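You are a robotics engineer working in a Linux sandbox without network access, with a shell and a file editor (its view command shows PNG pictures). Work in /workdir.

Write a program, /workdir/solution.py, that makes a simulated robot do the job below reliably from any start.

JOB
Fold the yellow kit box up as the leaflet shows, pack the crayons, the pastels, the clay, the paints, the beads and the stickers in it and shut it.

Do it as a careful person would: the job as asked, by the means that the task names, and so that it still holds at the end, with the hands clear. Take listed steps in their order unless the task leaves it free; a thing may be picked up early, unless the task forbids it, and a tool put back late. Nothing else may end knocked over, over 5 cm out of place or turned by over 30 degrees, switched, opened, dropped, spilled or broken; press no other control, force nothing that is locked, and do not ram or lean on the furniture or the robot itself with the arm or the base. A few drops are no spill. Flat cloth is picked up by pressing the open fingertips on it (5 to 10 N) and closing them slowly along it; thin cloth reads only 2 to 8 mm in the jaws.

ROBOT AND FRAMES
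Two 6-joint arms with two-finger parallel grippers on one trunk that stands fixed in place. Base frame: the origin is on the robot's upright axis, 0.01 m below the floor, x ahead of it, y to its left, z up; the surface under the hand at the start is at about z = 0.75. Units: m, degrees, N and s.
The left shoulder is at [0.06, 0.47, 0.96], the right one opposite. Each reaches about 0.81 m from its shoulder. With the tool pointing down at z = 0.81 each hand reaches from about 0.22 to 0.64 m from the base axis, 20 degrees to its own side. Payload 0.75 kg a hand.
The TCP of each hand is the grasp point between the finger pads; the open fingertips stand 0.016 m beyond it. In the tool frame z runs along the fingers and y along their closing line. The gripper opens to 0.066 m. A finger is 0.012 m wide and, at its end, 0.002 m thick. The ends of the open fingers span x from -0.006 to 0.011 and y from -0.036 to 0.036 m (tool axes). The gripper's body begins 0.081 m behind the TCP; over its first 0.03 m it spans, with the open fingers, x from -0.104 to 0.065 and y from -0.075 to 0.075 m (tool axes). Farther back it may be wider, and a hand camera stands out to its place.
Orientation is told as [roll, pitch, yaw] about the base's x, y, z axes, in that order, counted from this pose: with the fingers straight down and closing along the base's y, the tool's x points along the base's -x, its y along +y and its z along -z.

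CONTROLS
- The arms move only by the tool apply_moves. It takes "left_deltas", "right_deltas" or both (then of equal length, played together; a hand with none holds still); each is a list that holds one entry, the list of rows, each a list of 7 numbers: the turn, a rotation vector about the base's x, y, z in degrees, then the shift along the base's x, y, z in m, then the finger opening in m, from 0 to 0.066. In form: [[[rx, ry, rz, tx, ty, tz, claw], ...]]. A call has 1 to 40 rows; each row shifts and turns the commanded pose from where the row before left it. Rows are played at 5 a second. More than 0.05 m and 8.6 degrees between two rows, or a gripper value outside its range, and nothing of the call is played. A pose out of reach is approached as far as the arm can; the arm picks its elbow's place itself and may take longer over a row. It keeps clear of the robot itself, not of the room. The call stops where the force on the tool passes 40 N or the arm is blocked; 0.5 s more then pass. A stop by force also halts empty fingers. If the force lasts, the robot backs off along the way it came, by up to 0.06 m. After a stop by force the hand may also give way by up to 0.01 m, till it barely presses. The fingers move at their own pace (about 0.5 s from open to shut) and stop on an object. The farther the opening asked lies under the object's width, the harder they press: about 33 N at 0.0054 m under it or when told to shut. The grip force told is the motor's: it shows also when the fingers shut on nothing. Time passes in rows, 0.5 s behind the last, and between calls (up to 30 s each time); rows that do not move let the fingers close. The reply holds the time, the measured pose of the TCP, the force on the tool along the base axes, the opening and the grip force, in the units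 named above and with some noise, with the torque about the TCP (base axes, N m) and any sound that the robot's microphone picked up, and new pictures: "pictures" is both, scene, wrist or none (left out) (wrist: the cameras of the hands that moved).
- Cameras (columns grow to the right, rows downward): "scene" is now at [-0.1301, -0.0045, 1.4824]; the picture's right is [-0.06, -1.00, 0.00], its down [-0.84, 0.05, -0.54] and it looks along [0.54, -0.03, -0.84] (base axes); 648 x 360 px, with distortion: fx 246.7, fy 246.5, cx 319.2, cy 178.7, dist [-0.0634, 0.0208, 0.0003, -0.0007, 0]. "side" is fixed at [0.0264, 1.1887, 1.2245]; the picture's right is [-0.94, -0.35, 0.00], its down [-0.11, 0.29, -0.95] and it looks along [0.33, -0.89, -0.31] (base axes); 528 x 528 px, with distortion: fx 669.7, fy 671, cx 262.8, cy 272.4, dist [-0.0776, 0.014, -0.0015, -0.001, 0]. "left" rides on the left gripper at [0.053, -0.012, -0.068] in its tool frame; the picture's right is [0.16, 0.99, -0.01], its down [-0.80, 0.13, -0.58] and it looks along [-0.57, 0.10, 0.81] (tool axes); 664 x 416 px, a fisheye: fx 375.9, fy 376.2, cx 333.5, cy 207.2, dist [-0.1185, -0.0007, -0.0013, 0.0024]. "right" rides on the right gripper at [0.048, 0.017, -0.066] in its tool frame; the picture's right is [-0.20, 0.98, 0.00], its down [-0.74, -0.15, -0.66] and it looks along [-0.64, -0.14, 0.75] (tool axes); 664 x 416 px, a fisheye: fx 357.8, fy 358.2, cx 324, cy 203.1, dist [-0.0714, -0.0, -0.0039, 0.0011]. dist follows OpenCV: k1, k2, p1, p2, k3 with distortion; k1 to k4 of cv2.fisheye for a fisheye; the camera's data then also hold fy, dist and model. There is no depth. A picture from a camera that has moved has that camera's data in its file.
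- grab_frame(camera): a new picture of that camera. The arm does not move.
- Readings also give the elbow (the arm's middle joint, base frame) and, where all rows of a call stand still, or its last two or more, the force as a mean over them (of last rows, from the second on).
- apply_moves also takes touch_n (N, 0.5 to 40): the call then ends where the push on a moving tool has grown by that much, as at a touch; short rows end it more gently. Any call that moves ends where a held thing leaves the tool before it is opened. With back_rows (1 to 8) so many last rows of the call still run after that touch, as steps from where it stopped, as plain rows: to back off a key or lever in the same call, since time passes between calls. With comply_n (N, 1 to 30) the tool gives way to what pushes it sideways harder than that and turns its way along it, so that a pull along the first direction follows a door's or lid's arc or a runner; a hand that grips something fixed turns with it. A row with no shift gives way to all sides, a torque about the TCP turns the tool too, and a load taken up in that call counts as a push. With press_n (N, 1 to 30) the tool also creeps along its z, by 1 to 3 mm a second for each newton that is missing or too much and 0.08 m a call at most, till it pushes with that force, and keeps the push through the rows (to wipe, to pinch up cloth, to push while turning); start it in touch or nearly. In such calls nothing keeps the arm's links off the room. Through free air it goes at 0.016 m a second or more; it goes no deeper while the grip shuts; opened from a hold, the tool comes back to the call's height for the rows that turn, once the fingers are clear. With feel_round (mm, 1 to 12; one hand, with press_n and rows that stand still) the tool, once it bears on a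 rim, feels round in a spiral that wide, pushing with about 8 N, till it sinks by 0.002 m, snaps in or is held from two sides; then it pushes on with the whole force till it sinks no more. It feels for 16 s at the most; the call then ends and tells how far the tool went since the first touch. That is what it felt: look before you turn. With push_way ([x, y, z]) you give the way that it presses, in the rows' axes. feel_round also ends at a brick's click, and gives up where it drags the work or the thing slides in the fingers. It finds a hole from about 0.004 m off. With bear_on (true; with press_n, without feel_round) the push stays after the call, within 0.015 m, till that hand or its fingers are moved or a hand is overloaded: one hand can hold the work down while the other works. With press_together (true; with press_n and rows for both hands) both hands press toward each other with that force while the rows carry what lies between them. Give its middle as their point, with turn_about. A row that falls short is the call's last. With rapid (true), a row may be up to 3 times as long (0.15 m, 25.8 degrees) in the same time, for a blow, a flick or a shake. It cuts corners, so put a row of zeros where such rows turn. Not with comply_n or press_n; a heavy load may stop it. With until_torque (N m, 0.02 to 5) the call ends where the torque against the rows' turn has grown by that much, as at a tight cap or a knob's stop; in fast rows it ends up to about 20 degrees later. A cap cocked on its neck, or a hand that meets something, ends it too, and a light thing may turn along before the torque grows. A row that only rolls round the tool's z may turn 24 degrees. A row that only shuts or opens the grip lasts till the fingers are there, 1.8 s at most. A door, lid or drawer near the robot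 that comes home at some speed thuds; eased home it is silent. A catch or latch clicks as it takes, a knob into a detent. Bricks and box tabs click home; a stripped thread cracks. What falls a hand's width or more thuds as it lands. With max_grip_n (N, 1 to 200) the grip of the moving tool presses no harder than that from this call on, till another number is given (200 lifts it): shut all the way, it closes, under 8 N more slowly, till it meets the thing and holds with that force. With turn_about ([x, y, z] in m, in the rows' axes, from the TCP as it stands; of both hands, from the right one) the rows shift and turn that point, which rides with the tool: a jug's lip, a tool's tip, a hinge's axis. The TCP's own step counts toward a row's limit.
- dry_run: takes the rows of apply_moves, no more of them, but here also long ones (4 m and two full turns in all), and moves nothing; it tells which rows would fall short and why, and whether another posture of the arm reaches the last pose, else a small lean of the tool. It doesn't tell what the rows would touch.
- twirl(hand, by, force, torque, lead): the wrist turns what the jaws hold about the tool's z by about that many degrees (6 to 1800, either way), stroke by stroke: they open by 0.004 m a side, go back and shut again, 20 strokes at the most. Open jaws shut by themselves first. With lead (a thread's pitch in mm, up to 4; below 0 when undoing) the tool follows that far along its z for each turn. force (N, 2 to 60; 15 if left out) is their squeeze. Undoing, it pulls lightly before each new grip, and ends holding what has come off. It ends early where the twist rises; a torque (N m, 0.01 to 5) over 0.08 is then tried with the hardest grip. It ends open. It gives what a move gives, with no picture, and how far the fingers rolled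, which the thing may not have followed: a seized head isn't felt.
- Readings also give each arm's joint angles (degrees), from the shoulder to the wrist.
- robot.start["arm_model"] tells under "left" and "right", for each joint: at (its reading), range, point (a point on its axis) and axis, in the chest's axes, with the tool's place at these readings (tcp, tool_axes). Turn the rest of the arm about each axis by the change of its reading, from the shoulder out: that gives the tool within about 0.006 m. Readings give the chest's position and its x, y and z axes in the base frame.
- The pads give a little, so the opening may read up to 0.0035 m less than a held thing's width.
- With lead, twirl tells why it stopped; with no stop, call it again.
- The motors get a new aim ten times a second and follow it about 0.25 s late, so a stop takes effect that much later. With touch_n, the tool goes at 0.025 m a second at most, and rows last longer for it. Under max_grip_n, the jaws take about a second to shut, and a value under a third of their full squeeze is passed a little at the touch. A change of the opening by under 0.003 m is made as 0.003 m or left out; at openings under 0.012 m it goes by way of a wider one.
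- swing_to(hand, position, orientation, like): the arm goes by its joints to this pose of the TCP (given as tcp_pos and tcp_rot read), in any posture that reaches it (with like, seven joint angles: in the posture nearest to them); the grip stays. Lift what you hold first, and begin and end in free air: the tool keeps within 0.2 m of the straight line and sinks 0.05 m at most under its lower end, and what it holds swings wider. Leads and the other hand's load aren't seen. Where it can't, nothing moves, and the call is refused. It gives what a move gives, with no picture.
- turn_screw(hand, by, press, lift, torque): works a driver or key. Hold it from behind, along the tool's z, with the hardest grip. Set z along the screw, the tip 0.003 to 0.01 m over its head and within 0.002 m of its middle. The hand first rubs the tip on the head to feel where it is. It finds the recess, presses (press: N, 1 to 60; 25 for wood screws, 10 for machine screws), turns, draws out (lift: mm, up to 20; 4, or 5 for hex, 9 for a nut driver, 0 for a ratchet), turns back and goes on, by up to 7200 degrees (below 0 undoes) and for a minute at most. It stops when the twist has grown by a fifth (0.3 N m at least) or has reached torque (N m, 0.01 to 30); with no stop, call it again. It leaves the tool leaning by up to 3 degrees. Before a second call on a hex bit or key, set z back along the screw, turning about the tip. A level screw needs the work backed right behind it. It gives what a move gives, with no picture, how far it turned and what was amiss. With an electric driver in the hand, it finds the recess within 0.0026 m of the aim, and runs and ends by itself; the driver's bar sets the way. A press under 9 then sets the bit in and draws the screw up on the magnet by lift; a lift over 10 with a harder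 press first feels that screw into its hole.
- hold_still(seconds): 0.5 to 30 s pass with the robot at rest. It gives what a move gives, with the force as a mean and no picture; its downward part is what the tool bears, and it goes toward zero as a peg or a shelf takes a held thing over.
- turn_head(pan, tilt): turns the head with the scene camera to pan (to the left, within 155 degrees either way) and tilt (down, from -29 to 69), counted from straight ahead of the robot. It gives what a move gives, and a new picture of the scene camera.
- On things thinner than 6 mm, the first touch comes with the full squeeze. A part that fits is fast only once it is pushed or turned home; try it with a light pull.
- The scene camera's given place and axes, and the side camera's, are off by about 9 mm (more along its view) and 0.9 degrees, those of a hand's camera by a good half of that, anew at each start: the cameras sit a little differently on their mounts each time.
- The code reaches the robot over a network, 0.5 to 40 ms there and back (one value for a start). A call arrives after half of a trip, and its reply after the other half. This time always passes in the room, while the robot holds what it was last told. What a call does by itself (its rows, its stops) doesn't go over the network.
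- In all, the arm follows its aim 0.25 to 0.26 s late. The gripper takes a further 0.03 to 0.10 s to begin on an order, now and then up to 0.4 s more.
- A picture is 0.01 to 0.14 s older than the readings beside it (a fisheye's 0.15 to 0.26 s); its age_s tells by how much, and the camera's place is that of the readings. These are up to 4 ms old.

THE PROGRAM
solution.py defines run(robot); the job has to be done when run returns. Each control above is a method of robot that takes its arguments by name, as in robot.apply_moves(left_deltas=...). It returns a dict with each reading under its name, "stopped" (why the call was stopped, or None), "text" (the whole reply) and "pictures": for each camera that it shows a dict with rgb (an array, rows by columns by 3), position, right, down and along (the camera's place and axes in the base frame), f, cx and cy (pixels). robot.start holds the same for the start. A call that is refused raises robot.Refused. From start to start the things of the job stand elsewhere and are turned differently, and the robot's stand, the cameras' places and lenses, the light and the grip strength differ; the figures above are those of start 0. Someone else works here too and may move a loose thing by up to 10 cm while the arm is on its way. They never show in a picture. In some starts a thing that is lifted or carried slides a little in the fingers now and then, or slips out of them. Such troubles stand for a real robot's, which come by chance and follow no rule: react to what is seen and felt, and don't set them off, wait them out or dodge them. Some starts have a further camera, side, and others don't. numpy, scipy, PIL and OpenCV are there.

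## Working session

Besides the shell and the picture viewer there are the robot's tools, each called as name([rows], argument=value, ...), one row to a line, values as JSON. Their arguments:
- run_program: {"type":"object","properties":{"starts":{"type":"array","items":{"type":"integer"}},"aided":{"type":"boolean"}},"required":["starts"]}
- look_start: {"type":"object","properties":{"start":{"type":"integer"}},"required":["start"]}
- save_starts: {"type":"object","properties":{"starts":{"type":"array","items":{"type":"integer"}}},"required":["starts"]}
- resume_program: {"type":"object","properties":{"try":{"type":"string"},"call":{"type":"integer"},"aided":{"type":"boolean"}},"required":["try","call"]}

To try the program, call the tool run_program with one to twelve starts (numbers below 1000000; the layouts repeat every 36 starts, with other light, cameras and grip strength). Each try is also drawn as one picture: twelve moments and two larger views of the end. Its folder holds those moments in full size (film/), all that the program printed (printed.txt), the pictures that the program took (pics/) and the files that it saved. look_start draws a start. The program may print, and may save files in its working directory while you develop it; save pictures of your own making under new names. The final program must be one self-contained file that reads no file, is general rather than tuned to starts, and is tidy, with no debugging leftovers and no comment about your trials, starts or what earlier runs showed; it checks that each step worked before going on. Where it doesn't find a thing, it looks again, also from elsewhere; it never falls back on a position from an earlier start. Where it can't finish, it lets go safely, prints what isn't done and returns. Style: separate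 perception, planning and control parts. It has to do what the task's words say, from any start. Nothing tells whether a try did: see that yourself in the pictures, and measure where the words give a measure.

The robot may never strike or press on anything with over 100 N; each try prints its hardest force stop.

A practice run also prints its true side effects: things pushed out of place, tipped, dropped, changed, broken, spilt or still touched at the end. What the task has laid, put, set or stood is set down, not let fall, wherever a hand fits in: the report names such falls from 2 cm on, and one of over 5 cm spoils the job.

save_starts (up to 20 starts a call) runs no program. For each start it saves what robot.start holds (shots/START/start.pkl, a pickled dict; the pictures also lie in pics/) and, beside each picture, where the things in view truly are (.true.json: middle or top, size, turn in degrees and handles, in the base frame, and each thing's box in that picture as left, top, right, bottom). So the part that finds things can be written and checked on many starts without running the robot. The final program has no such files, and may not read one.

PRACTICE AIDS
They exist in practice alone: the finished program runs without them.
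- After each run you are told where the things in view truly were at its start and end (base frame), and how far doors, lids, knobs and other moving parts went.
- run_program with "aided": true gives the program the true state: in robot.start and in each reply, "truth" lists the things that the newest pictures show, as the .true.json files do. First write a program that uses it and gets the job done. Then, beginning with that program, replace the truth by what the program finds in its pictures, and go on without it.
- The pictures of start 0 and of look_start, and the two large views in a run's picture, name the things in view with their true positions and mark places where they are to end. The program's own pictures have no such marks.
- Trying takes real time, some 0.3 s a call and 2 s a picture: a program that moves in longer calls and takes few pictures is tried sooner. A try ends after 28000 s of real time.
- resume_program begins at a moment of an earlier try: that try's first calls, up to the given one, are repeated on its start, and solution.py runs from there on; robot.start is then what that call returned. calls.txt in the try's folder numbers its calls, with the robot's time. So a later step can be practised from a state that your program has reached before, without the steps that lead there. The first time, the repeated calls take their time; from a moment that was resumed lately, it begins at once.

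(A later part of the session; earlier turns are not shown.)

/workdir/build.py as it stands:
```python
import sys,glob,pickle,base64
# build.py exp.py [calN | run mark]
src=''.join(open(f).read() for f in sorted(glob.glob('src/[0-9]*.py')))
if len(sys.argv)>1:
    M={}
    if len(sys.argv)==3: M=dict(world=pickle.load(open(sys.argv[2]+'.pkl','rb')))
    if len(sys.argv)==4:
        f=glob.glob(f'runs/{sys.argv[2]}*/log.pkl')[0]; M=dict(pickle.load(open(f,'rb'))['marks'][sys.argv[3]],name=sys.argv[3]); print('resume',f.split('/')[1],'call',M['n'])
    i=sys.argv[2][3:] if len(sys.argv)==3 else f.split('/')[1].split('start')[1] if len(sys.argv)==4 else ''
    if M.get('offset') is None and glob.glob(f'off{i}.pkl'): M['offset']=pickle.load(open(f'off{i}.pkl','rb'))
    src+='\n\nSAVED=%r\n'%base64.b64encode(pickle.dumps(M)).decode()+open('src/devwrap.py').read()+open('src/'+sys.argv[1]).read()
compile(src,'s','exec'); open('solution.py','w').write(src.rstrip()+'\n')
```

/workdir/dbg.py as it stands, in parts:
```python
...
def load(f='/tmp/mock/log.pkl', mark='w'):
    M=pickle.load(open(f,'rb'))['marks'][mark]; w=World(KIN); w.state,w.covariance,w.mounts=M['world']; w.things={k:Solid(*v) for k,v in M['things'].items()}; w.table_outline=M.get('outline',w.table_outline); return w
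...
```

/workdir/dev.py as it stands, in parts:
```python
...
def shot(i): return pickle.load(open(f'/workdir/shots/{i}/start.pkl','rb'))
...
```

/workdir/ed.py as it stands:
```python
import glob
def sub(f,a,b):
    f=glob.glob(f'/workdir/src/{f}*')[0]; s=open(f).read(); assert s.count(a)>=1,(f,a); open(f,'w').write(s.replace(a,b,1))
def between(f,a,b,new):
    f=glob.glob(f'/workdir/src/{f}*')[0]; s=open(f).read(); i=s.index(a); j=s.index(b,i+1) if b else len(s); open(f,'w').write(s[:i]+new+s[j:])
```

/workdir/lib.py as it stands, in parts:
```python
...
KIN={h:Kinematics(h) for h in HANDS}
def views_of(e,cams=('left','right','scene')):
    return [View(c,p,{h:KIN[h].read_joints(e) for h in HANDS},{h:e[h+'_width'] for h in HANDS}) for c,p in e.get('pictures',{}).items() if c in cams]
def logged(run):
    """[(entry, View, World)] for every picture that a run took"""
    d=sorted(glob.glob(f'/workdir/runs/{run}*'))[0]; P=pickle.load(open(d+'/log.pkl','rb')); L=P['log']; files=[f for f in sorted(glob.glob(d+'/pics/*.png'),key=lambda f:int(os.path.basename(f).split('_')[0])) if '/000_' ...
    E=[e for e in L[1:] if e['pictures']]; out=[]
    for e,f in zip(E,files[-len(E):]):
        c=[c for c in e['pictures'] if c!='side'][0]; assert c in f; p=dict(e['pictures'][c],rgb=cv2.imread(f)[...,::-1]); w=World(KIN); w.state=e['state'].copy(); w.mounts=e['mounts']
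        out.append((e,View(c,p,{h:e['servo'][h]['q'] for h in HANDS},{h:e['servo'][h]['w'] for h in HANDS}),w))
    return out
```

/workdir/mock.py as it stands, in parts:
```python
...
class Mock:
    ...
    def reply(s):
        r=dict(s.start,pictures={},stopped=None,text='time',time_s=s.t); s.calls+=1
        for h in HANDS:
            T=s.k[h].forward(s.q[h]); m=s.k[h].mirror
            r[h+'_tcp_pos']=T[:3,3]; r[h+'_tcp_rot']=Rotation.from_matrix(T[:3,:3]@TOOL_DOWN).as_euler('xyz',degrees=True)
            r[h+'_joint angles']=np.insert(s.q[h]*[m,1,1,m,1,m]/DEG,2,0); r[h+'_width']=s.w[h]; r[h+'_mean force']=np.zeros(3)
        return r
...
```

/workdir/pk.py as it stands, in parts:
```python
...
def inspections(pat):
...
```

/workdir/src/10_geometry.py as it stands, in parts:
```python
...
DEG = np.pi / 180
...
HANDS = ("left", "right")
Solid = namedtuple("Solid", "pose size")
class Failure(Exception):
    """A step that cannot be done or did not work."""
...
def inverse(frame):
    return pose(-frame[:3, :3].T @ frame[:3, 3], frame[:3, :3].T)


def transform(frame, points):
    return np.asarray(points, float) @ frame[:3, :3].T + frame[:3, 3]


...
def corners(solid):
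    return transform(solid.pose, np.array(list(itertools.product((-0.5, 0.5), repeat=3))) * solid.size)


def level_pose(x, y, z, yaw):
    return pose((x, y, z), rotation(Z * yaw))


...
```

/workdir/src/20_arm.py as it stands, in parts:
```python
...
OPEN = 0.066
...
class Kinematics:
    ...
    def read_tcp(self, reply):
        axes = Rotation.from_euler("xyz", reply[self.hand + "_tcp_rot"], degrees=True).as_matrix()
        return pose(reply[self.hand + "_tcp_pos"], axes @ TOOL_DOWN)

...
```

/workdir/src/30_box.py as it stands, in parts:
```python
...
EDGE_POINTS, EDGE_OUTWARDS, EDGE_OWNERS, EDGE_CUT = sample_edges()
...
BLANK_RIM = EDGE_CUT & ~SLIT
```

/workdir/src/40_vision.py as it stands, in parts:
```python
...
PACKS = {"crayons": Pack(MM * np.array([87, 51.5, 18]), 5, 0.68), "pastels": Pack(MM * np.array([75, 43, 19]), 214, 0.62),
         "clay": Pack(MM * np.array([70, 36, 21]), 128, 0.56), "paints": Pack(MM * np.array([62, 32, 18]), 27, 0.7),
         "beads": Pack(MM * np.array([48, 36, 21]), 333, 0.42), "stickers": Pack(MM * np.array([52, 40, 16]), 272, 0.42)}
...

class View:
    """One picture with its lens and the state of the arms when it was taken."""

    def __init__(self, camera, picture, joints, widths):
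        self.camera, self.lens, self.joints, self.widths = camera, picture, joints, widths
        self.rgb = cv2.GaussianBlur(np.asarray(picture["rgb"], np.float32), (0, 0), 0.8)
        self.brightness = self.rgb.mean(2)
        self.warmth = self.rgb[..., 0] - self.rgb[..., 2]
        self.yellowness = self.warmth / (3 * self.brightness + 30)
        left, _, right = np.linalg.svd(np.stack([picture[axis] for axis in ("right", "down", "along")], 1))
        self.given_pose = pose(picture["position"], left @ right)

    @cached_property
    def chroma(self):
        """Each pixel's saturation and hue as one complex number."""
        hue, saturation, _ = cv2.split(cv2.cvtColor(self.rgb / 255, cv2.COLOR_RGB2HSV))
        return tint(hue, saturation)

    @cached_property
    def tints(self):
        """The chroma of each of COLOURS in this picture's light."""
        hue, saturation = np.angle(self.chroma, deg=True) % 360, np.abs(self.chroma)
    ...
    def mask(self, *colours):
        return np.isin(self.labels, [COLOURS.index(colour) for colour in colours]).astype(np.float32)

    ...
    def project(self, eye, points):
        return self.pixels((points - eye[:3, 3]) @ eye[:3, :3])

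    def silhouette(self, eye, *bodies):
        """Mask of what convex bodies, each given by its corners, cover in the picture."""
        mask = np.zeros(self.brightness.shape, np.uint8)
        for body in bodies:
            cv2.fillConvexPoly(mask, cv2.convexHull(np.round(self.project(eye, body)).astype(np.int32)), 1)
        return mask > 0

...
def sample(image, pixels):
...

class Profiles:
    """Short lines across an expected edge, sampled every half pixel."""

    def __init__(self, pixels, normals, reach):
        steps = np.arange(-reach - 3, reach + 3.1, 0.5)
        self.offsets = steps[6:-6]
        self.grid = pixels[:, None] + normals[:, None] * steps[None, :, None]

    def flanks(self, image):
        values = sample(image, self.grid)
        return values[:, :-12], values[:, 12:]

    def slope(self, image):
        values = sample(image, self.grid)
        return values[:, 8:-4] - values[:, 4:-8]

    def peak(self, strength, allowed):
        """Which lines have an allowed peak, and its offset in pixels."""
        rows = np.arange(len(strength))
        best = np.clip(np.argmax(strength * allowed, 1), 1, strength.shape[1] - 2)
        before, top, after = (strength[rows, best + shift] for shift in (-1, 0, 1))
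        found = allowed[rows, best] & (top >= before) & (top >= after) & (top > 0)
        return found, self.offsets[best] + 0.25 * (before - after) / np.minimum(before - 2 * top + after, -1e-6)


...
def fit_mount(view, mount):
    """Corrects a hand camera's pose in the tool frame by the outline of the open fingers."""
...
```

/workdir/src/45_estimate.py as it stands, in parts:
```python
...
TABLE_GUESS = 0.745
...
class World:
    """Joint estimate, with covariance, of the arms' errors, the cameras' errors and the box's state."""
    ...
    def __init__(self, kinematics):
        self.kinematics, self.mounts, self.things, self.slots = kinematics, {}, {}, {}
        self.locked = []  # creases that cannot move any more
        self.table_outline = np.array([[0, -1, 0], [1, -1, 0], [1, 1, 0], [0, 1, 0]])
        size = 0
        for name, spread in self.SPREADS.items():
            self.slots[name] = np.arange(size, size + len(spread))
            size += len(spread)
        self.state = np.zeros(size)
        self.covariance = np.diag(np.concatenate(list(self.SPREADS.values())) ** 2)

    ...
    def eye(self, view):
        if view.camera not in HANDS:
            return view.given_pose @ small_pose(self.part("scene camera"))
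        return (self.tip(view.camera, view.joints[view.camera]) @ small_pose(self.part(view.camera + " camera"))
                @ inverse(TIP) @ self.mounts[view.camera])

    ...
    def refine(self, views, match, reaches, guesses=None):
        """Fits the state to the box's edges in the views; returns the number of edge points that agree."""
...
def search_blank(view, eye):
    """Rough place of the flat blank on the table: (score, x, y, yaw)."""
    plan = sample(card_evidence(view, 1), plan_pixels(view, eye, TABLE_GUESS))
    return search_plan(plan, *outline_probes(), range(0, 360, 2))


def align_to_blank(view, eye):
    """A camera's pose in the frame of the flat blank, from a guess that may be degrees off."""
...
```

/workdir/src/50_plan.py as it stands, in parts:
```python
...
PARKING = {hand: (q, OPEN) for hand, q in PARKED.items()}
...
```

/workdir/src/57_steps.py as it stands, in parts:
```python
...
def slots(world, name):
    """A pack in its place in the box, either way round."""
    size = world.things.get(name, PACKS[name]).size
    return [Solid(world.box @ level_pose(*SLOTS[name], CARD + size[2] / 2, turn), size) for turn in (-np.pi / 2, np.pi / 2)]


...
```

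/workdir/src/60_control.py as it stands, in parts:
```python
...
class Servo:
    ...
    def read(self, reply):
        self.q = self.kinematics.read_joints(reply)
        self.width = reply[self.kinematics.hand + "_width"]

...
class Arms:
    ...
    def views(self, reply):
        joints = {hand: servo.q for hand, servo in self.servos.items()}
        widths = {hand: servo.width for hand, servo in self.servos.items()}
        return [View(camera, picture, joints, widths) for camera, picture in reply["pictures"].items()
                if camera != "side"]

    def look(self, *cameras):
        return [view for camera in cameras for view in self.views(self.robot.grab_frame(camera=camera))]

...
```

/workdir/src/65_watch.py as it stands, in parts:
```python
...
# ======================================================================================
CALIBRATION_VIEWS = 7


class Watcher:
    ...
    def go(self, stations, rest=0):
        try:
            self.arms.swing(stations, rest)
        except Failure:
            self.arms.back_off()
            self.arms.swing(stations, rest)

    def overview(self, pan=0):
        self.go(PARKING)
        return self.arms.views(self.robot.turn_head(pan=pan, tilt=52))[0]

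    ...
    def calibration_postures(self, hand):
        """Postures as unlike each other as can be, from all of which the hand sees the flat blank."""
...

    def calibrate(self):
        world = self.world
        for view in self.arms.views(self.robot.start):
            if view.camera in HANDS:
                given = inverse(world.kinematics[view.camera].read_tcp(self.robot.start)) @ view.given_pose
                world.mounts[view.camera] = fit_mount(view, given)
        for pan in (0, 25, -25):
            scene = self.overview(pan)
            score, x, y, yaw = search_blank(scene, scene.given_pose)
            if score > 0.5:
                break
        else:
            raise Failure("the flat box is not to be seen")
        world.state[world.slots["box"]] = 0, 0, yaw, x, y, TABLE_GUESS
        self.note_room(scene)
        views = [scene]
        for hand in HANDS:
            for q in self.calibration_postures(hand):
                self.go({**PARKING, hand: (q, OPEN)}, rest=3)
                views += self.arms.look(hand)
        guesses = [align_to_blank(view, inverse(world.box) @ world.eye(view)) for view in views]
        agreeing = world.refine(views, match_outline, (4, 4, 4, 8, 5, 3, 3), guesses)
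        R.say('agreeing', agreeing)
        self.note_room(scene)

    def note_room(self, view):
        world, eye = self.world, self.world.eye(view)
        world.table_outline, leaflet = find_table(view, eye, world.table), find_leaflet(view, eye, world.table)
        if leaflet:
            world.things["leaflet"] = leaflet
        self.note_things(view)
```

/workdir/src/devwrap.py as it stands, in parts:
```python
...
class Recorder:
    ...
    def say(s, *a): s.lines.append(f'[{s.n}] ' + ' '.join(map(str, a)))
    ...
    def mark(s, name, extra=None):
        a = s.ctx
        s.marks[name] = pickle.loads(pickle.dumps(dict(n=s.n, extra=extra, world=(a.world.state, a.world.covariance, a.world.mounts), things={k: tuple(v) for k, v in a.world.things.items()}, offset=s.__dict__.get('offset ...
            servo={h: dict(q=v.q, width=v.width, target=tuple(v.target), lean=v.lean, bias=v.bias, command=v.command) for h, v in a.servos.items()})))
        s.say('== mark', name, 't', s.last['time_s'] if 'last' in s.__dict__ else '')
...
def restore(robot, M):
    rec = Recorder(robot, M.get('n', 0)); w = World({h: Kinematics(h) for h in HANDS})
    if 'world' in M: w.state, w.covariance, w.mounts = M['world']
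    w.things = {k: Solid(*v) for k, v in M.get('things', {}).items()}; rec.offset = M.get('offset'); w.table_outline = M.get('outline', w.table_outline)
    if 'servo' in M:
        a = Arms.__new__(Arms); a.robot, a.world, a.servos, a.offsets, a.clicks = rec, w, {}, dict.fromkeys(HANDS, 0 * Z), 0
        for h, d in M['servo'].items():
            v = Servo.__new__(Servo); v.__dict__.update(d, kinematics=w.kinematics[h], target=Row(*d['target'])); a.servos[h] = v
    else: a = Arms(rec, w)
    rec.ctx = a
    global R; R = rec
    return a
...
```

```bash
cd /workdir && python3 - <<'EOF'
from ed import *
between('40','class View:','        self.brightness =','''class View:
    """One picture with its lens and the state of the arms when it was taken; `cast` is the camera's colour cast."""

    def __init__(self, camera, picture, joints, widths, cast=1):
        self.camera, self.lens, self.joints, self.widths = camera, picture, joints, widths
        self.rgb = cv2.GaussianBlur(np.float32(np.divide(picture["rgb"], cast)), (0, 0), 0.8)
''')
sub('40','''    @cached_property
    def chroma''','''    def balanced(self, cast):
        return View(self.camera, self.lens, self.joints, self.widths, cast)

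    @cached_property
    def chroma''')
sub('40','''class Profiles:''','''def typical_colour(views, points):
    """The proportions of red, green and blue that some pictures mostly show at some points."""
    colours = np.concatenate([sample(view.rgb, view.project(view.given_pose, points)) for view in views])
    lit = np.r_[colours[colours.min(1) > 25], np.ones((1, 3))]
    return np.median(lit / lit.mean(1, keepdims=True), 0)


class Profiles:''')
sub('45','''        self.locked = []''','''        self.casts = {}
        self.locked = []''')
sub('60','''        return [View(camera, picture, joints, widths) for camera, picture in reply["pictures"].items()
                if camera != "side"]''','''        return [View(camera, picture, joints, widths, self.world.casts.get(camera, 1))
                for camera, picture in reply["pictures"].items() if camera != "side"]''')
between('65','    def calibrate(self):','    def note_room','''    def calibrate(self):
        """Finds the flat box and, by it, the errors of the arms and the cameras.

        The grey base plate gives the head camera's colour cast, and the table that of the others.
        """
        world = self.world
        for view in self.arms.views(self.robot.start):
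            if view.camera in HANDS:
                given = inverse(world.kinematics[view.camera].read_tcp(self.robot.start)) @ view.given_pose
                world.mounts[view.camera] = fit_mount(view, given)
        world.casts["scene"] = typical_colour([self.overview()], PLATE_POINTS)
        for pan in (0, 25, -25):
            scene = self.overview(pan)
            score, x, y, yaw = search_blank(scene, scene.given_pose)
            if score > 0.5:
                break
        else:
            raise Failure("the flat box is not to be seen")
        world.state[world.slots["box"]] = 0, 0, yaw, x, y, TABLE_GUESS
        self.note_room(scene)
        table = transform(world.box, (EDGE_POINTS + 0.05 * EDGE_OUTWARDS)[BLANK_RIM])
        table, views = table[sample(scene.mask("table"), scene.project(scene.given_pose, table)) > 0.9], [scene]
        for hand in HANDS:
            taken = []
            for q in self.calibration_postures(hand):
                self.go({**PARKING, hand: (q, OPEN)}, rest=3)
                taken += self.arms.look(hand)
            world.casts[hand] = typical_colour(taken, table) / typical_colour([scene], table)
            views += [view.balanced(world.casts[hand]) for view in taken]
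        guesses = [align_to_blank(view, inverse(world.box) @ world.eye(view)) for view in views]
        agreeing = world.refine(views, match_outline, (4, 4, 4, 8, 5, 3, 3), guesses)
        R.say('agreeing', agreeing)
        self.note_room(scene)

''')
sub('65','CALIBRATION_VIEWS = 7\n','CALIBRATION_VIEWS = 7\nPLATE_POINTS = np.array(list(itertools.product(np.linspace(0, 0.16, 8), np.linspace(-0.35, 0.35, 20), [0.83])))\n')
EOF
cat pk.py sv.py d2.py; cat src/50_plan.py | sed -n 1,200p
```

```text
# inspect cases: pk.py pattern  (all)  |  pk.py run:n ...
from sv import *
def inspections(pat):
    for d in sorted(glob.glob(f'/workdir/runs/{pat}')):
        P=pickle.load(open(d+'/log.pkl','rb')); L=P['log']
        files=[f for f in sorted(glob.glob(d+'/pics/*.png'),key=lambda f:int(os.path.basename(f).split('_')[0])) if '/000_' not in f and 'side' not in f]
        E=[e for e in L[1:] if e['pictures']]; M=next(iter(P['marks'].values()),None)
        for e,f in zip(E,files[-len(E):]):
            if 'inspect' in e and M:
                w=World(KIN); w.state=e['state'].copy(); w.mounts=e['mounts']; w.table_outline=M['outline']; name,near,_=e['inspect']
                T=[t for t in e.get('truth',()) if t['name']==name]
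                yield os.path.basename(d),e['n'],view_of(e,f),w,name,Solid(*near),T and M['offset'] is not None and (transform(M['offset'],T[0]['centre']),T[0]['yaw'],T[0]['size'])
if __name__=='__main__':
    ims=[]
    for a in sys.argv[1:]:
        pat,*ns=a.split(':')
        for run,n,v,w,name,near,T in inspections(pat):
            if ns and str(n) not in ns: continue
            p=find_pack_near(v,w,name,near)
            err=p and T and np.r_[(p.pose[:3,3]-T[0])[:2]/MM,(np.arctan2(p.pose[1,0],p.pose[0,0])/DEG-T[1]+45)%90-45,(p.size[1]-min(T[2][:2]))/MM]
            if not ns: print(name[:3],"%.2f"%plainness(v,w,name,p),end="; ")
            if ns or not p or (T and np.abs(err).max()>4):
                print(run,n,name,err); im=overlay(w,v,False)
                for s,c in ((near,(255,255,255)),(p,(0,255,0))):
                    if s:
                        for q in v.project(w.eye(v),corners(s)): cv2.circle(im,tuple(np.round(q).astype(int)),3,c,-1)
                pal=np.array([(0,0,255),(255,0,0),(0,200,0),(0,120,255),(200,150,255),(160,0,120),(200,170,120),(0,220,220),(128,128,128),(0,0,0)],np.uint8)
                ims.append(np.vstack([im[:260,130:530],pal[v.labels][:260,130:530]]))
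    if ims: cv2.imwrite('v/m.png',cv2.resize(np.hstack(ims[:6]),None,fx=.65,fy=.65,interpolation=cv2.INTER_AREA))
# survey cases from logs
from lib import *
def cases(pat):
    for d in sorted(glob.glob(f'/workdir/runs/{pat}')):
        P=pickle.load(open(d+'/log.pkl','rb')); L=P['log']
        files=[f for f in sorted(glob.glob(d+'/pics/*.png'),key=lambda f:int(os.path.basename(f).split('_')[0])) if '/000_' not in f and 'side' not in f]
        E=[e for e in L[1:] if e['pictures']]; files=files[-len(E):]
        M=next(iter(P['marks'].values()),None)
        for k,e in enumerate(E):
            if 'survey' in e and 'true' in e and M:
                j=k
                while 'scene' not in E[j]['pictures']: j-=1
                yield dict(run=os.path.basename(d),n=e['n'],E=E[j:k+1],files=files[j:k+1],outline=M['outline'],survey=e['survey'],true=e['true'],mounts=e['mounts'])
def view_of(e,f):
    c=[c for c in e['pictures'] if c!='side'][0]; assert c in f
    return View(c,dict(e['pictures'][c],rgb=cv2.imread(f)[...,::-1]),{h:e['servo'][h]['q'] for h in HANDS},{h:e['servo'][h]['w'] for h in HANDS})
def setup(c):
    w=World(KIN); s0,expected,before,busy,locked=c['survey']; w.state=s0.copy(); w.mounts=c['mounts']; w.table_outline=c['outline']; w.locked=locked
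    return w,[view_of(e,f) for e,f in zip(c['E'],c['files'])]
def solve(c,w,V):
    _,expected,before,busy,_=c['survey']
    expected={n:a*DEG for n,a in (expected or {}).items()}; changes={n:a-before[n] for n,a in expected.items()}
    w.expect(expected); angles=w.angles; locate_box(w,V[:1],changes,far=True); w.expect(angles); return locate_box(w,V[1:] or V,changes)
def overlay(w,v,points=True):
    im=np.ascontiguousarray(v.lens['rgb'][...,::-1])
    if points:
        for p in v.project(w.eye(v),w.edge_points()): cv2.circle(im,tuple(np.round(p).astype(int)),1,(0,0,255),-1)
    return cv2.copyMakeBorder(im,0,416-im.shape[0],0,664-im.shape[1],0)
def short(n): return ''.join(x[0] for x in n.split())
if __name__=='__main__':
    rows=[]
    for a in sys.argv[1:]:
        run,n=a.split(':'); c=[c for c in cases(run) if c['n']==int(n)][0]; w,V=setup(c); solve(c,w,V)
        print(a,{short(k):(round(w.angles[k]/DEG),round(c['true'][1].get(k,np.nan)/DEG,0)) for k in c['survey'][1] or ()})
        rows.append(np.hstack([overlay(w,v) for v in (V+V)[:3]]))
    im=np.vstack(rows); cv2.imwrite('v/m.png',cv2.resize(im,None,fx=.8,fy=.8,interpolation=cv2.INTER_AREA))
# pack errors in wrist and scene views
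from pk import *
E=[];S=[]
for pat in ('059*','061*'):
  for run,n,v,w,name,near,T in inspections(pat):
    p=find_pack_near(v,w,name,near)
    if p and T: E.append(np.r_[(p.pose[:3,3]-T[0])[:2]/MM,(np.arctan2(p.pose[1,0],p.pose[0,0])/DEG-T[1]+90)%180-90,(p.size[1]-min(T[2][:2]))/MM])
for i in range(0,40,2):
    s=shot(i); v=views_of(s,['scene'])[0]; t=truth(i)
    for name in PACKS:
        p=name in t and find_pack(v,v.given_pose,name,t[name]['foot_top_z'][0],True)
        if p: S.append(np.r_[(np.arctan2(p.pose[1,0],p.pose[0,0])/DEG-t[name]['yaw']+90)%180-90,(p.size[1]-min(t[name]['size'][:2]))/MM])
E=np.array(E);S=np.array(S); print(len(E),E.mean(0),E.std(0),np.abs(E).max(0),'| scene',len(S),np.median(np.abs(S),0),np.median(S,0))
# ======================================================================================
# Planning: reach and clearance
#
# A stroke is a dict of phases, each a list of waypoints. It begins and ends in free air.
# ======================================================================================
FAST, MEDIUM, SLOW = 0.035, 0.012, 0.005  # metres a row
Waypoint = namedtuple("Waypoint", "tip width pace load angles heading", defaults=(MEDIUM, NO_LOAD, None, None))
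Plan = namedtuple("Plan", "cost hand stroke spheres make")
PARKED = {"left": DEG * np.array([-15, 5, 80, 0, 85, 0]), "right": DEG * np.array([15, 5, 80, 0, 85, 0])}
PARKING = {hand: (q, OPEN) for hand, q in PARKED.items()}
LEAST_CLEARANCE, GOOD_CLEARANCE = 1 * MM, 18 * MM
UNMOVED = np.eye(4)


def shortfall(value, good, worst):
    """0 where a value is good, rising to 1 where it is at its worst."""
    return np.maximum((good - value) / (good - worst), 0) ** 2


def cheapest(plans):
    return min(plans, key=lambda plan: plan.cost, default=None)


def posture_cost(q):
    margins = np.minimum(q - JOINT_RANGE[0], JOINT_RANGE[1] - q) / DEG
    elbow, wrist = q[..., 2] / DEG, q[..., 4] / DEG
    cost = shortfall(margins, 25, 4).sum(-1) + 2 * shortfall(elbow, 60, 24) + shortfall(elbow, 112, 140) + shortfall(wrist, 25, 5)
    return np.where((margins.min(-1) < 4) | (elbow < 24) | (wrist < 5), np.inf, cost)


def sphere_gap(first, second):
    return np.min(cdist(first[:, :3], second[:, :3]) - first[:, 3:] - second[:, 3])


def solid_gaps(spheres, frames, halves):
    """Gaps [moment, solid, sphere]; the solids are given by their inverse poses and half sizes."""
    local = spheres[:, None, :, :3] @ frames[..., :3, :3].swapaxes(-1, -2) + frames[..., None, :3, 3]
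    return np.linalg.norm(np.maximum(np.abs(local) - halves[:, None], 0), axis=-1) - spheres[:, None, :, 3]


class Room:
    """Tells how far the arms are from everything else."""

    def __init__(self, world):
        self.world, self.known_frames = world, {}
        solids = world.solids({})
        self.names, self.halves = list(solids), np.array([solid.size / 2 for solid in solids.values()])

    def frames(self, angles):
        key = tuple((name, round(angle, 2)) for name, angle in angles.items())
        if key not in self.known_frames:
            self.known_frames[key] = np.linalg.inv([solid.pose for solid in self.world.solids(angles).values()])
        return self.known_frames[key]

    def spheres(self, hand, tips, joints, widths):
        """For each moment, spheres around the fingers, the hand and the forearm: x, y, z, radius."""
        tcps, spheres = tips @ inverse(TIP), hand_spheres(widths, self.world.mounts[hand])
        spheres[..., :3] = spheres[..., :3] @ tcps[:, :3, :3].swapaxes(1, 2) + tcps[:, None, :3, 3]
        forearm = np.full((len(tips), 6, 4), 0.038)
        forearm[..., :3] = np.linspace(tcps[:, :3, 3] - WRIST_TO_TCP * tcps[:, :3, 2],
                                       self.world.kinematics[hand].elbows(joints), 7, axis=1)[:, 1:]
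        return np.concatenate([spheres, forearm], 1)

    def clearances(self, spheres, touched=(), angles=({},), motion=UNMOVED):
        """For each moment, the least distance to the table and the things on it; the fingers may touch those named."""
        frames = np.array([self.frames(each or {}) for each in angles])
        frames[:, :len(PANELS)] = frames[:, :len(PANELS)] @ inverse(motion)
        gaps = solid_gaps(spheres, frames, self.halves)
        gaps[:, [name in touched for name in self.names], :FINGER_SPHERES] = np.inf
        heights = spheres[..., 2] - spheres[..., 3] - self.world.table
        return np.minimum(gaps.min((1, 2)), heights[:, FINGER_SPHERES if touched else 0:].min(1))

    def lifted(self, hand, q, height, slant=0.3):
        """Joints at which the hand has risen and drawn back a little toward its shoulder."""
        tip = self.world.tip(hand, q)
        back = unit((self.world.kinematics[hand].shoulder - tip[:3, 3]) * [1, 1, 0])
        higher = self.world.joints_for(hand, pose(height * (Z + slant * back)) @ tip, q)
        return q if posture_cost(higher) == np.inf else higher

    def route(self, starts, goals):
        """Stations (joints and opening for both hands) of a clear way through free air."""
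        ways = {}
        for hand in HANDS:
            (first, opening), (last, width) = starts[hand], goals.get(hand, starts[hand])
            ways[hand] = [[first, first, last, last], [first, last, last, last], [first, first, first, last]]
            for height in (0.04, 0.1):
                up, over = self.lifted(hand, first, height), self.lifted(hand, last, height)
                ways[hand] += [[first, up, over, last]]
            ways[hand] += [[first, up, PARKED[hand], last], [first, PARKED[hand], over, last]]
            ways[hand] = [self.trace(hand, list(zip(way, (opening, opening, width, width))))
                          for way in ways[hand][:None if hand in goals else 1]]
        options = []
        for left, right in itertools.product(*ways.values()):
            gaps = np.array([sphere_gap(a, b) for a, b in zip(left.spheres, right.spheres)])
            options.append((left.cost + right.cost + 30 * max(min(gaps[0], gaps[-1], 0.03) - gaps.min(), 0), left, right))
        _, left, right = min(options, key=lambda option: option[0])
        return [dict(zip(HANDS, stations)) for stations in zip(left.stroke[1:], right.stroke[1:])]

    def trace(self, hand, stations):
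        states = np.array([np.r_[q, width] for q, width in stations])
        length = np.abs(np.diff(states, axis=0)).max(1).sum()
        states = np.concatenate(np.linspace(states[:-1], states[1:], 12, axis=1))
        spheres = self.spheres(hand, np.array([self.world.tip(hand, q) for q in states[:, :6]]), states[:, :6], states[:, 6])
        gaps = self.clearances(spheres)
        return Plan(0.05 * length + 50 * max(min(gaps[0], gaps[-1], 0.025) - gaps.min(), 0), hand, stations, spheres, None)


def key_waypoints(stroke):
    """The waypoints of a stroke without those that hardly differ from the one before."""
    kept = []
    for phase in stroke.values():
        for point in phase:
            least = 0.004 if point is phase[-1] else 0.02
            if not kept or np.linalg.norm((point.tip - kept[-1].tip) * [0.06, 0.06, 0.06, 1]) > least:
                kept.append(point)
    return kept


class Options:
    """The ways in which one hand might do a stroke: one for each combination of the choices."""

    def __init__(self, world, hand, make, choices, touched=(), margin=0.0):
        self.world, self.hand, self.touched, self.margin, self.room = world, hand, touched, margin, Room(world)
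        makers = [partial(make, world, hand, **dict(zip(choices, values))) for values in itertools.product(*choices.values())]
        drafts = [Plan((maker.keywords.get("lean", 0) / 55) ** 2, hand, maker(), None, maker) for maker in makers]
        self.drafts = [draft for draft in drafts if draft.stroke]
        self.waypoints = [key_waypoints(draft.stroke) for draft in self.drafts]
        self.tips = np.array([point.tip for points in self.waypoints for point in points]).reshape(-1, 4, 4)
        self.firsts = np.cumsum([0] + [len(points) for points in self.waypoints])[:-1]

    def reach(self, motion):
        """The joints at all waypoints and the cost of each way's postures, were the box moved by `motion`."""
        joints = self.world.joints_for(self.hand, motion @ self.tips)
        jumps = np.abs(joints - np.roll(joints, 1, 0)).max(1) > 100 * DEG
        jumps[self.firsts] = False
        costs = np.maximum.reduceat(np.where(jumps, np.inf, posture_cost(joints)), self.firsts)
        return joints, costs + [draft.cost for draft in self.drafts]

    def plans(self, motion=UNMOVED):
        """The ways that are within reach and clear of everything else, the best first."""
        joints, costs = self.reach(motion)
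        found = []
        for draft, points, first, cost in zip(self.drafts, self.waypoints, self.firsts, costs):
            if cost == np.inf or not all(within(self.world.table_outline, (motion @ point.tip)[:3, 3], 0.045)
                                         for point in draft.stroke.get("land", ())):
                continue
            part = slice(first, first + len(points))
            spheres = self.room.spheres(self.hand, motion @ self.tips[part], joints[part], [point.width for point in points])
            clearance = self.room.clearances(spheres, self.touched, [point.angles for point in points], motion).min() - self.margin
            if clearance > LEAST_CLEARANCE:
                cost += 3 * shortfall(clearance, GOOD_CLEARANCE, 0) + 0.02 * np.abs(joints[first] - PARKED[self.hand]).sum()
                found.append(draft._replace(cost=cost, spheres=spheres.reshape(-1, 4)))
        return sorted(found, key=lambda plan: plan.cost)


def strain(world, worker, holder):
    """How nearly the working hand turns or tips the box under the holding one."""
    hold = holder.stroke.get("hold", holder.stroke["approach"])[0]
    if not hold.load[2] < -1:
        return 0
    levers, forces = np.array([(point.tip[:3, 3] - hold.tip[:3, 3], point.load[:3]) for phase in worker.stroke.values()
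                               for point in phase]).transpose(1, 0, 2)
    forces[:, 2] = np.maximum(forces[:, 2], 0)
    torques = cross(levers, forces)
    bearing = transform(inverse(world.box), hold.tip[:3, 3] + cross(Z, torques) / (forces[:, 2:] + hold.load[2]))
    return (np.abs(torques[:, 2]).max() / 0.8) ** 2 + shortfall(np.abs(bearing[:, 0]).max(), 0.05, 0.11)


Team = namedtuple("Team", "cost step worker holder")
NO_TEAM = Team(np.inf, None, None, None)


def best_team(world, pairings, motion=UNMOVED):
    """The best plans for a working and a holding hand that keep clear of each other.

    Each pairing is a step with the Options of both hands.
    """
    best = NO_TEAM
    for step, working, holding in pairings:
        workers = working.plans(motion)
        holders = holding.plans(motion) if workers else []
        for worker in workers:
            for holder in holders:
                if worker.cost + holder.cost >= best.cost - 0.3:
                    break
                if sphere_gap(worker.spheres[::7], holder.spheres) > 8 * MM:
                    gap = sphere_gap(worker.spheres, holder.spheres)
                    cost = worker.cost + holder.cost + 3 * shortfall(gap, 35 * MM, 8 * MM)
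                    if gap > 8 * MM and cost < best.cost:
                        best = cheapest([best, Team(cost + strain(world, worker, holder), step, worker, holder)])
    return best
```

```bash
cd /workdir && cat >> lib.py <<'EOF'
_CASTS=pickle.load(open('/workdir/casts.pkl','rb')) if os.path.exists('/workdir/casts.pkl') else {}
def casts_of(path):
    """colour casts of the start to which a run folder or file belongs"""
    i=int(re.findall(r'_start(\d+)',path)[0])
    if i not in _CASTS:
        for d in sorted(glob.glob(f'/workdir/runs/*_start{i}'))[::-1]:
            if not os.path.exists(d+'/log.pkl'): continue
            M=pickle.load(open(d+'/log.pkl','rb'))['marks'].get('cal')
            if not M: continue
            if M.get('casts'): _CASTS[i]=M['casts']; break
            V=[v for e,v,w in logged(os.path.basename(d)+'/',M['n'])]; w=World(KIN); w.state=M['world'][0]
            c={'scene':typical_colour(V[:1],PLATE_POINTS)}; scene=V[0].balanced(c['scene'])
            table=transform(w.box,(EDGE_POINTS+.05*EDGE_OUTWARDS)[BLANK_RIM]); table=table[sample(scene.mask('table'),scene.project(scene.given_pose,table))>.9]
            for h in HANDS: c[h]=typical_colour([v for v in V if v.camera==h],table)/typical_colour([scene],table)
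            _CASTS[i]=c; break
        else: _CASTS[i]={}
        pickle.dump(_CASTS,open('/workdir/casts.pkl','wb'))
    return _CASTS[i]
EOF
python3 - <<'EOF'
def rep(f,a,b):
    s=open(f).read(); assert a in s,(f,a); open(f,'w').write(s.replace(a,b,1))
rep('lib.py','def logged(run):','def logged(run,upto=1e9):')
rep('lib.py',"        c=[c for c in e['pictures'] if c!='side'][0]; assert c in f; p=","        if e['n']>upto: break\n        c=[c for c in e['pictures'] if c!='side'][0]; assert c in f; p=")
rep('sv.py',"{h:e['servo'][h]['w'] for h in HANDS})","{h:e['servo'][h]['w'] for h in HANDS},casts_of(f).get(c,1))")
rep('src/devwrap.py',"outline=a.world.table_outline,","outline=a.world.table_outline, casts=a.world.casts,")
rep('src/devwrap.py',"w.table_outline = M.get('outline', w.table_outline)","w.table_outline = M.get('outline', w.table_outline); w.casts = M.get('casts', {})")
rep('build.py',"    src+='\\n\\nSAVED","    if len(sys.argv)==4 and not M.get('casts'): M['casts']=pickle.load(open('casts.pkl','rb')).get(int(i),{})\n    src+='\\n\\nSAVED")
EOF
cat > t1.py <<'EOF'
from lib import *
for d in sorted(glob.glob('runs/06[012]*')+glob.glob('runs/059*')): print(d,casts_of(d))
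EOF
python3 t1.py; python3 pk.py 062_start32:404 062_start47:405
```

```text
Traceback (most recent call last):
  File "/workdir/t1.py", line 2, in <module>
    for d in sorted(glob.glob('runs/06[012]*')+glob.glob('runs/059*')): print(d,casts_of(d))
                                                                                ~~~~~~~~^^^
  File "/workdir/lib.py", line 29, in casts_of
    V=[v for e,v,w in logged(os.path.basename(d)+'/',M['n'])]; w=World(KIN); w.state=M['world'][0]
                      ~~~~~~^^^^^^^^^^^^^^^^^^^^^^^^^^^^^^^^
  File "/workdir/lib.py", line 12, in logged
    d=sorted(glob.glob(f'/workdir/runs/{run}*'))[0]; P=pickle.load(open(d+'/log.pkl','rb')); L=P['log']; files=[f for f in sorted(glob.glob(d+'/pics/*.png'),key=lambda f:int(os.path.basename(f).split('_')[0])) if '/000_' not in f and 'side' not in f]
                                                                   ~~~~^^^^^^^^^^^^^^^^^^^
NotADirectoryError: [Errno 20] Not a directory: '/workdir/runs/031_start9/calls.txt/log.pkl'
Traceback (most recent call last):
  File "/workdir/pk.py", line 17, in <module>
    for run,n,v,w,name,near,T in inspections(pat):
                                 ~~~~~~~~~~~^^^^^
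  File "/workdir/pk.py", line 12, in inspections
    yield os.path.basename(d),e['n'],view_of(e,f),w,name,Solid(*near),T and M['offset'] is not None and (transform(M['offset'],T[0]['centre']),T[0]['yaw'],T[0]['size'])
                                     ~~~~~~~^^^^^
  File "/workdir/sv.py", line 16, in view_of
    return View(c,dict(e['pictures'][c],rgb=cv2.imread(f)[...,::-1]),{h:e['servo'][h]['q'] for h in HANDS},{h:e['servo'][h]['w'] for h in HANDS},casts_of(f).get(c,1))
                                                                                                                                                 ~~~~~~~~^^^
  File "/workdir/lib.py", line 29, in casts_of
    V=[v for e,v,w in logged(os.path.basename(d)+'/',M['n'])]; w=World(KIN); w.state=M['world'][0]
                      ~~~~~~^^^^^^^^^^^^^^^^^^^^^^^^^^^^^^^^
  File "/workdir/lib.py", line 12, in logged
    d=sorted(glob.glob(f'/workdir/runs/{run}*'))[0]; P=pickle.load(open(d+'/log.pkl','rb')); L=P['log']; files=[f for f in sorted(glob.glob(d+'/pics/*.png'),key=lambda f:int(os.path.basename(f).split('_')[0])) if '/000_' not in f and 'side' not in f]
                                                                   ~~~~^^^^^^^^^^^^^^^^^^^
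NotADirectoryError: [Errno 20] Not a directory: '/workdir/runs/062_start32/calls.txt/log.pkl'
```

View /workdir/v/m.png

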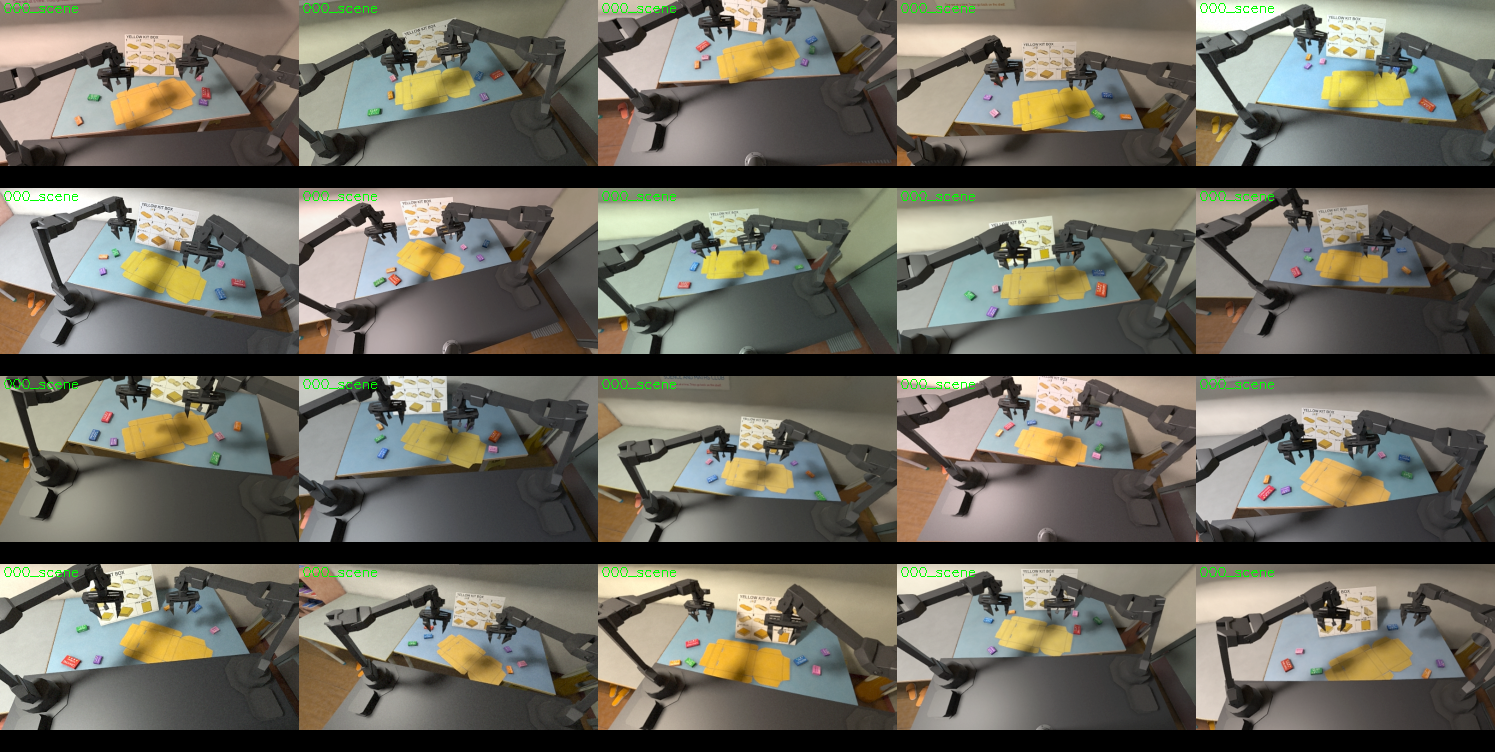

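```bash
cd /workdir && sed -i "s#logged(os.path.basename(d)+'/',#logged(os.path.basename(d),#" lib.py && python3 t1.py 2>&1 | cut -c1-170 | tail -8; python3 pk.py 062_start32:404 062_start47:405 && echo drawn
```

```text
runs/061_start4 {'scene': array([1.0364, 1.0285, 0.9351]), 'left': array([1.0309, 0.9985, 0.9796]), 'right': array([1.0437, 1.0369, 0.9368])}
runs/061_start5 {'scene': array([1.0281, 1.009 , 0.9625]), 'left': array([0.957 , 0.9813, 1.0448]), 'right': array([0.9949, 1.037 , 0.9744])}
runs/062_start2 {'scene': array([1., 1., 1.]), 'left': array([1.0047, 0.9995, 0.9972]), 'right': array([0.9956, 1.0017, 1.0064])}
runs/062_start22 {'scene': array([1., 1., 1.]), 'left': array([1.0084, 0.9984, 0.9964]), 'right': array([1.0205, 1.0033, 0.9783])}
runs/062_start32 {'scene': array([1.0381, 0.9847, 0.9771]), 'left': array([1.0477, 0.9877, 0.976 ]), 'right': array([1.0967, 1.0012, 0.9048])}
runs/062_start41 {}
runs/062_start47 {'scene': array([1., 1., 1.]), 'left': array([1.0026, 0.9978, 0.9994]), 'right': array([1.0363, 1.0123, 0.958 ])}
runs/062_start57 {'scene': array([1., 1., 1.]), 'left': array([1.0045, 1.0007, 0.9944]), 'right': array([1.0697, 1.0428, 0.9159])}
062_start32 404 crayons [-112.5387  -46.7872  -29.8644    5.3107]
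062_start47 405 crayons None
drawn
```

```bash
cd /workdir && rm casts.pkl && python3 - <<'EOF'
s=open('lib.py').read()
s=s.replace("            c={'scene':typical","            V=V[[v.camera for v in V].index('scene'):]\n            c={'scene':typical")
open('lib.py','w').write(s)
EOF
python3 t1.py 2>&1 | cut -c1-170 | tail -6; python3 pk.py 062_start32:404 062_start47:405 && echo drawn
```

```text
runs/062_start2 {'scene': array([1.0151, 0.9894, 0.9957]), 'left': array([1.0641, 0.9993, 0.9604]), 'right': array([1.0555, 0.9978, 0.9683])}
runs/062_start22 {'scene': array([0.9498, 1.0398, 1.0105]), 'left': array([1.0106, 0.996 , 1.0012]), 'right': array([1.0172, 1.0012, 0.9853])}
runs/062_start32 {'scene': array([1.062 , 1.0112, 0.9264]), 'left': array([1.1202, 0.9698, 0.9427]), 'right': array([1.1424, 0.9819, 0.9175])}
runs/062_start41 {}
runs/062_start47 {'scene': array([1.0675, 0.9643, 0.9688]), 'left': array([1.1027, 0.9754, 0.9476]), 'right': array([1.1455, 0.9917, 0.9034])}
runs/062_start57 {'scene': array([1.0294, 1.0123, 0.96  ]), 'left': array([1.0618, 0.9754, 0.9792]), 'right': array([1.1188, 1.0143, 0.9084])}
062_start32 404 crayons None
062_start47 405 crayons None
drawn
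```

View /workdir/v/m.png

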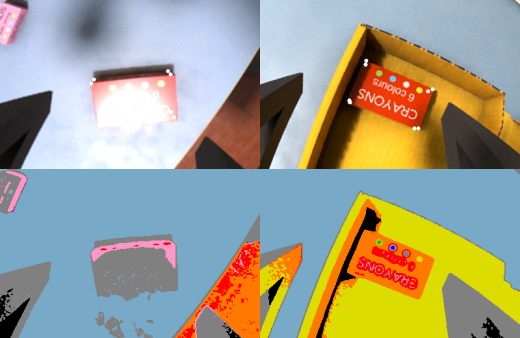

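```bash
cd /workdir && cat > col3.py <<'EOF'
from pk import *
def hs(c): c=np.median(c.real)+1j*np.median(c.imag); return (np.angle(c,deg=True)+60)%360-60,abs(c)
S={n:[] for n in [*PACKS,'card','table']}; SC={}
for i in range(60):
    e=shot(i); v=views_of(e,['scene'])[0]; v=v.balanced(typical_colour([v],PLATE_POINTS))
    for t in json.load(open(f'shots/{i}/pics/000_scene.true.json'))['things']:
        if t['name'] in PACKS and 'box' in t:
            l,tp,r,bt=t['box']; c=v.chroma[int(tp+.25*(bt-tp)):int(bt-.25*(bt-tp))+1,int(l+.25*(r-l)):int(r-.25*(r-l))+1].ravel()
            if len(c)>8 and hs(c)[1]>.25 and abs((hs(c)[0]-PACKS[t['name']].hue+180)%360-180)<40: S[t['name']].append(hs(c)); SC[i,t['name']]=hs(c)
    for n in ('card','table'): S[n].append(hs(np.array([v.tints[n]]))); SC[i,n]=S[n][-1]
for n,a in S.items(): a=np.array(a); print(n,len(a),'hue',np.percentile(a[:,0],[0,5,50,95,100]).round(),'sat',np.percentile(a[:,1],[0,5,50,95,100]).round(2))
print('card-paints',np.sort([SC[i,'card'][0]-SC[i,'paints'][0] for i in range(60) if (i,'paints') in SC]).round())
print('paints-cray',np.sort([SC[i,'paints'][0]-SC[i,'crayons'][0] for i in range(60) if (i,'paints') in SC and (i,'crayons') in SC]).round())
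out={}
for pat in ('059*','06*'):
  for run,n,v,w,name,near,T in inspections(pat):
    if not T: continue
    i=int(run.split('start')[1]); sol=Solid(level_pose(*T[0][:2],w.table+.012,T[1]*DEG),np.array(T[2])*.75)
    h,s=hs(v.chroma[v.silhouette(w.eye(v),corners(sol))])
    out.setdefault((name,i),[]).append('%.0f/%.0f%s'%(h,100*s,'(%.0f)'%np.angle(v.tints['card'],deg=True) if name=='paints' else '(%.0f)'%(100*abs(v.tints['table'])) if name=='pastels' else ''))
for (name,i),a in sorted(out.items()): print(name,i,'%.0f'%SC.get((i,name),[np.nan])[0],'|',*a[:5])
EOF
python3 col3.py
```

```text
crayons 58 hue [-14.  -8.   3.  13.  17.] sat [0.43 0.47 0.6  0.71 0.78]
pastels 57 hue [208. 210. 215. 220. 222.] sat [0.28 0.48 0.58 0.67 0.68]
clay 60 hue [120. 121. 131. 138. 140.] sat [0.4  0.42 0.49 0.55 0.57]
paints 58 hue [18. 22. 30. 38. 55.] sat [0.35 0.49 0.64 0.77 0.84]
beads 57 hue [-50. -41. -28. -15. -10.] sat [0.27 0.29 0.4  0.46 0.51]
stickers 58 hue [260. 265. 269. 274. 277.] sat [0.32 0.34 0.4  0.46 0.47]
card 60 hue [37. 39. 44. 50. 51.] sat [0.6  0.61 0.72 0.81 0.85]
table 60 hue [178. 187. 202. 212. 215.] sat [0.21 0.23 0.3  0.36 0.38]
card-paints [-14.  -3.   4.   6.   6.   7.   9.   9.  10.  10.  10.  10.  10.  10.  11.  11.  11.  11.  11.  12.  12.  12.  12.  12.  13.  13.  13.  13.  14.  14.  14.  15.  15.  16.  16.  16.  16.  16.  16.
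  16.  16.  16.  17.  17.  17.  17.  17.  18.  18.  19.  19.  20.  22.  22.  23.  24.  24.  26.]
paints-cray [11. 15. 16. 16. 16. 17. 18. 18. 18. 18. 19. 20. 22. 22. 22. 22. 22. 23. 23. 24. 24. 24. 24. 24. 24. 25. 25. 25. 26. 27. 28. 28. 29. 29. 29. 29. 30. 30. 31. 31. 31. 31. 32. 32. 32. 33. 33. 33. 35.
 36. 37. 38. 40. 51. 52. 64.]
beads 0 -35 | -41/33 -33/43 -34/43
beads 2 -32 | -16/45 -24/41 -25/41
beads 3 -16 | -36/35 -36/33
beads 9 -27 | -29/33 -23/40
clay 0 136 | 136/57 134/50
clay 2 128 | 132/59 119/52 120/53
clay 3 134 | 126/54 127/50
clay 9 126 | 128/65 121/59
crayons 0 -3 | -8/70 -9/65 -9/66
crayons 2 9 | 9/70 9/70 10/75 10/74
crayons 3 16 | 7/72 6/62
crayons 4 13 | 18/3 22/4 22/4 161/2 21/3
crayons 9 10 | 6/77 6/71
crayons 32 1 | 190/16 187/14 187/14 190/16 188/15
crayons 47 11 | 15/58 14/90
paints 0 28 | 29/80(40) 26/79(37)
paints 2 34 | 37/78(53) 33/85(50) 33/84(50)
paints 3 27 | 23/67(41) 21/58(46)
paints 9 34 | 36/81(38) 32/76(44)
pastels 0 214 | 213/72(42) 216/72(38)
pastels 2 222 | 222/66(39) 223/61(36) 223/61(36)
pastels 3 217 | 218/60(36) 217/60(39)
pastels 9 212 | 214/69(36) 214/80(35)
stickers 0 270 | 268/47 267/56
stickers 2 267 | 266/45 268/40 268/41
stickers 3 273 | 252/18 254/19 255/20 244/16 253/20
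stickers 9 273 | 274/51 274/54
```

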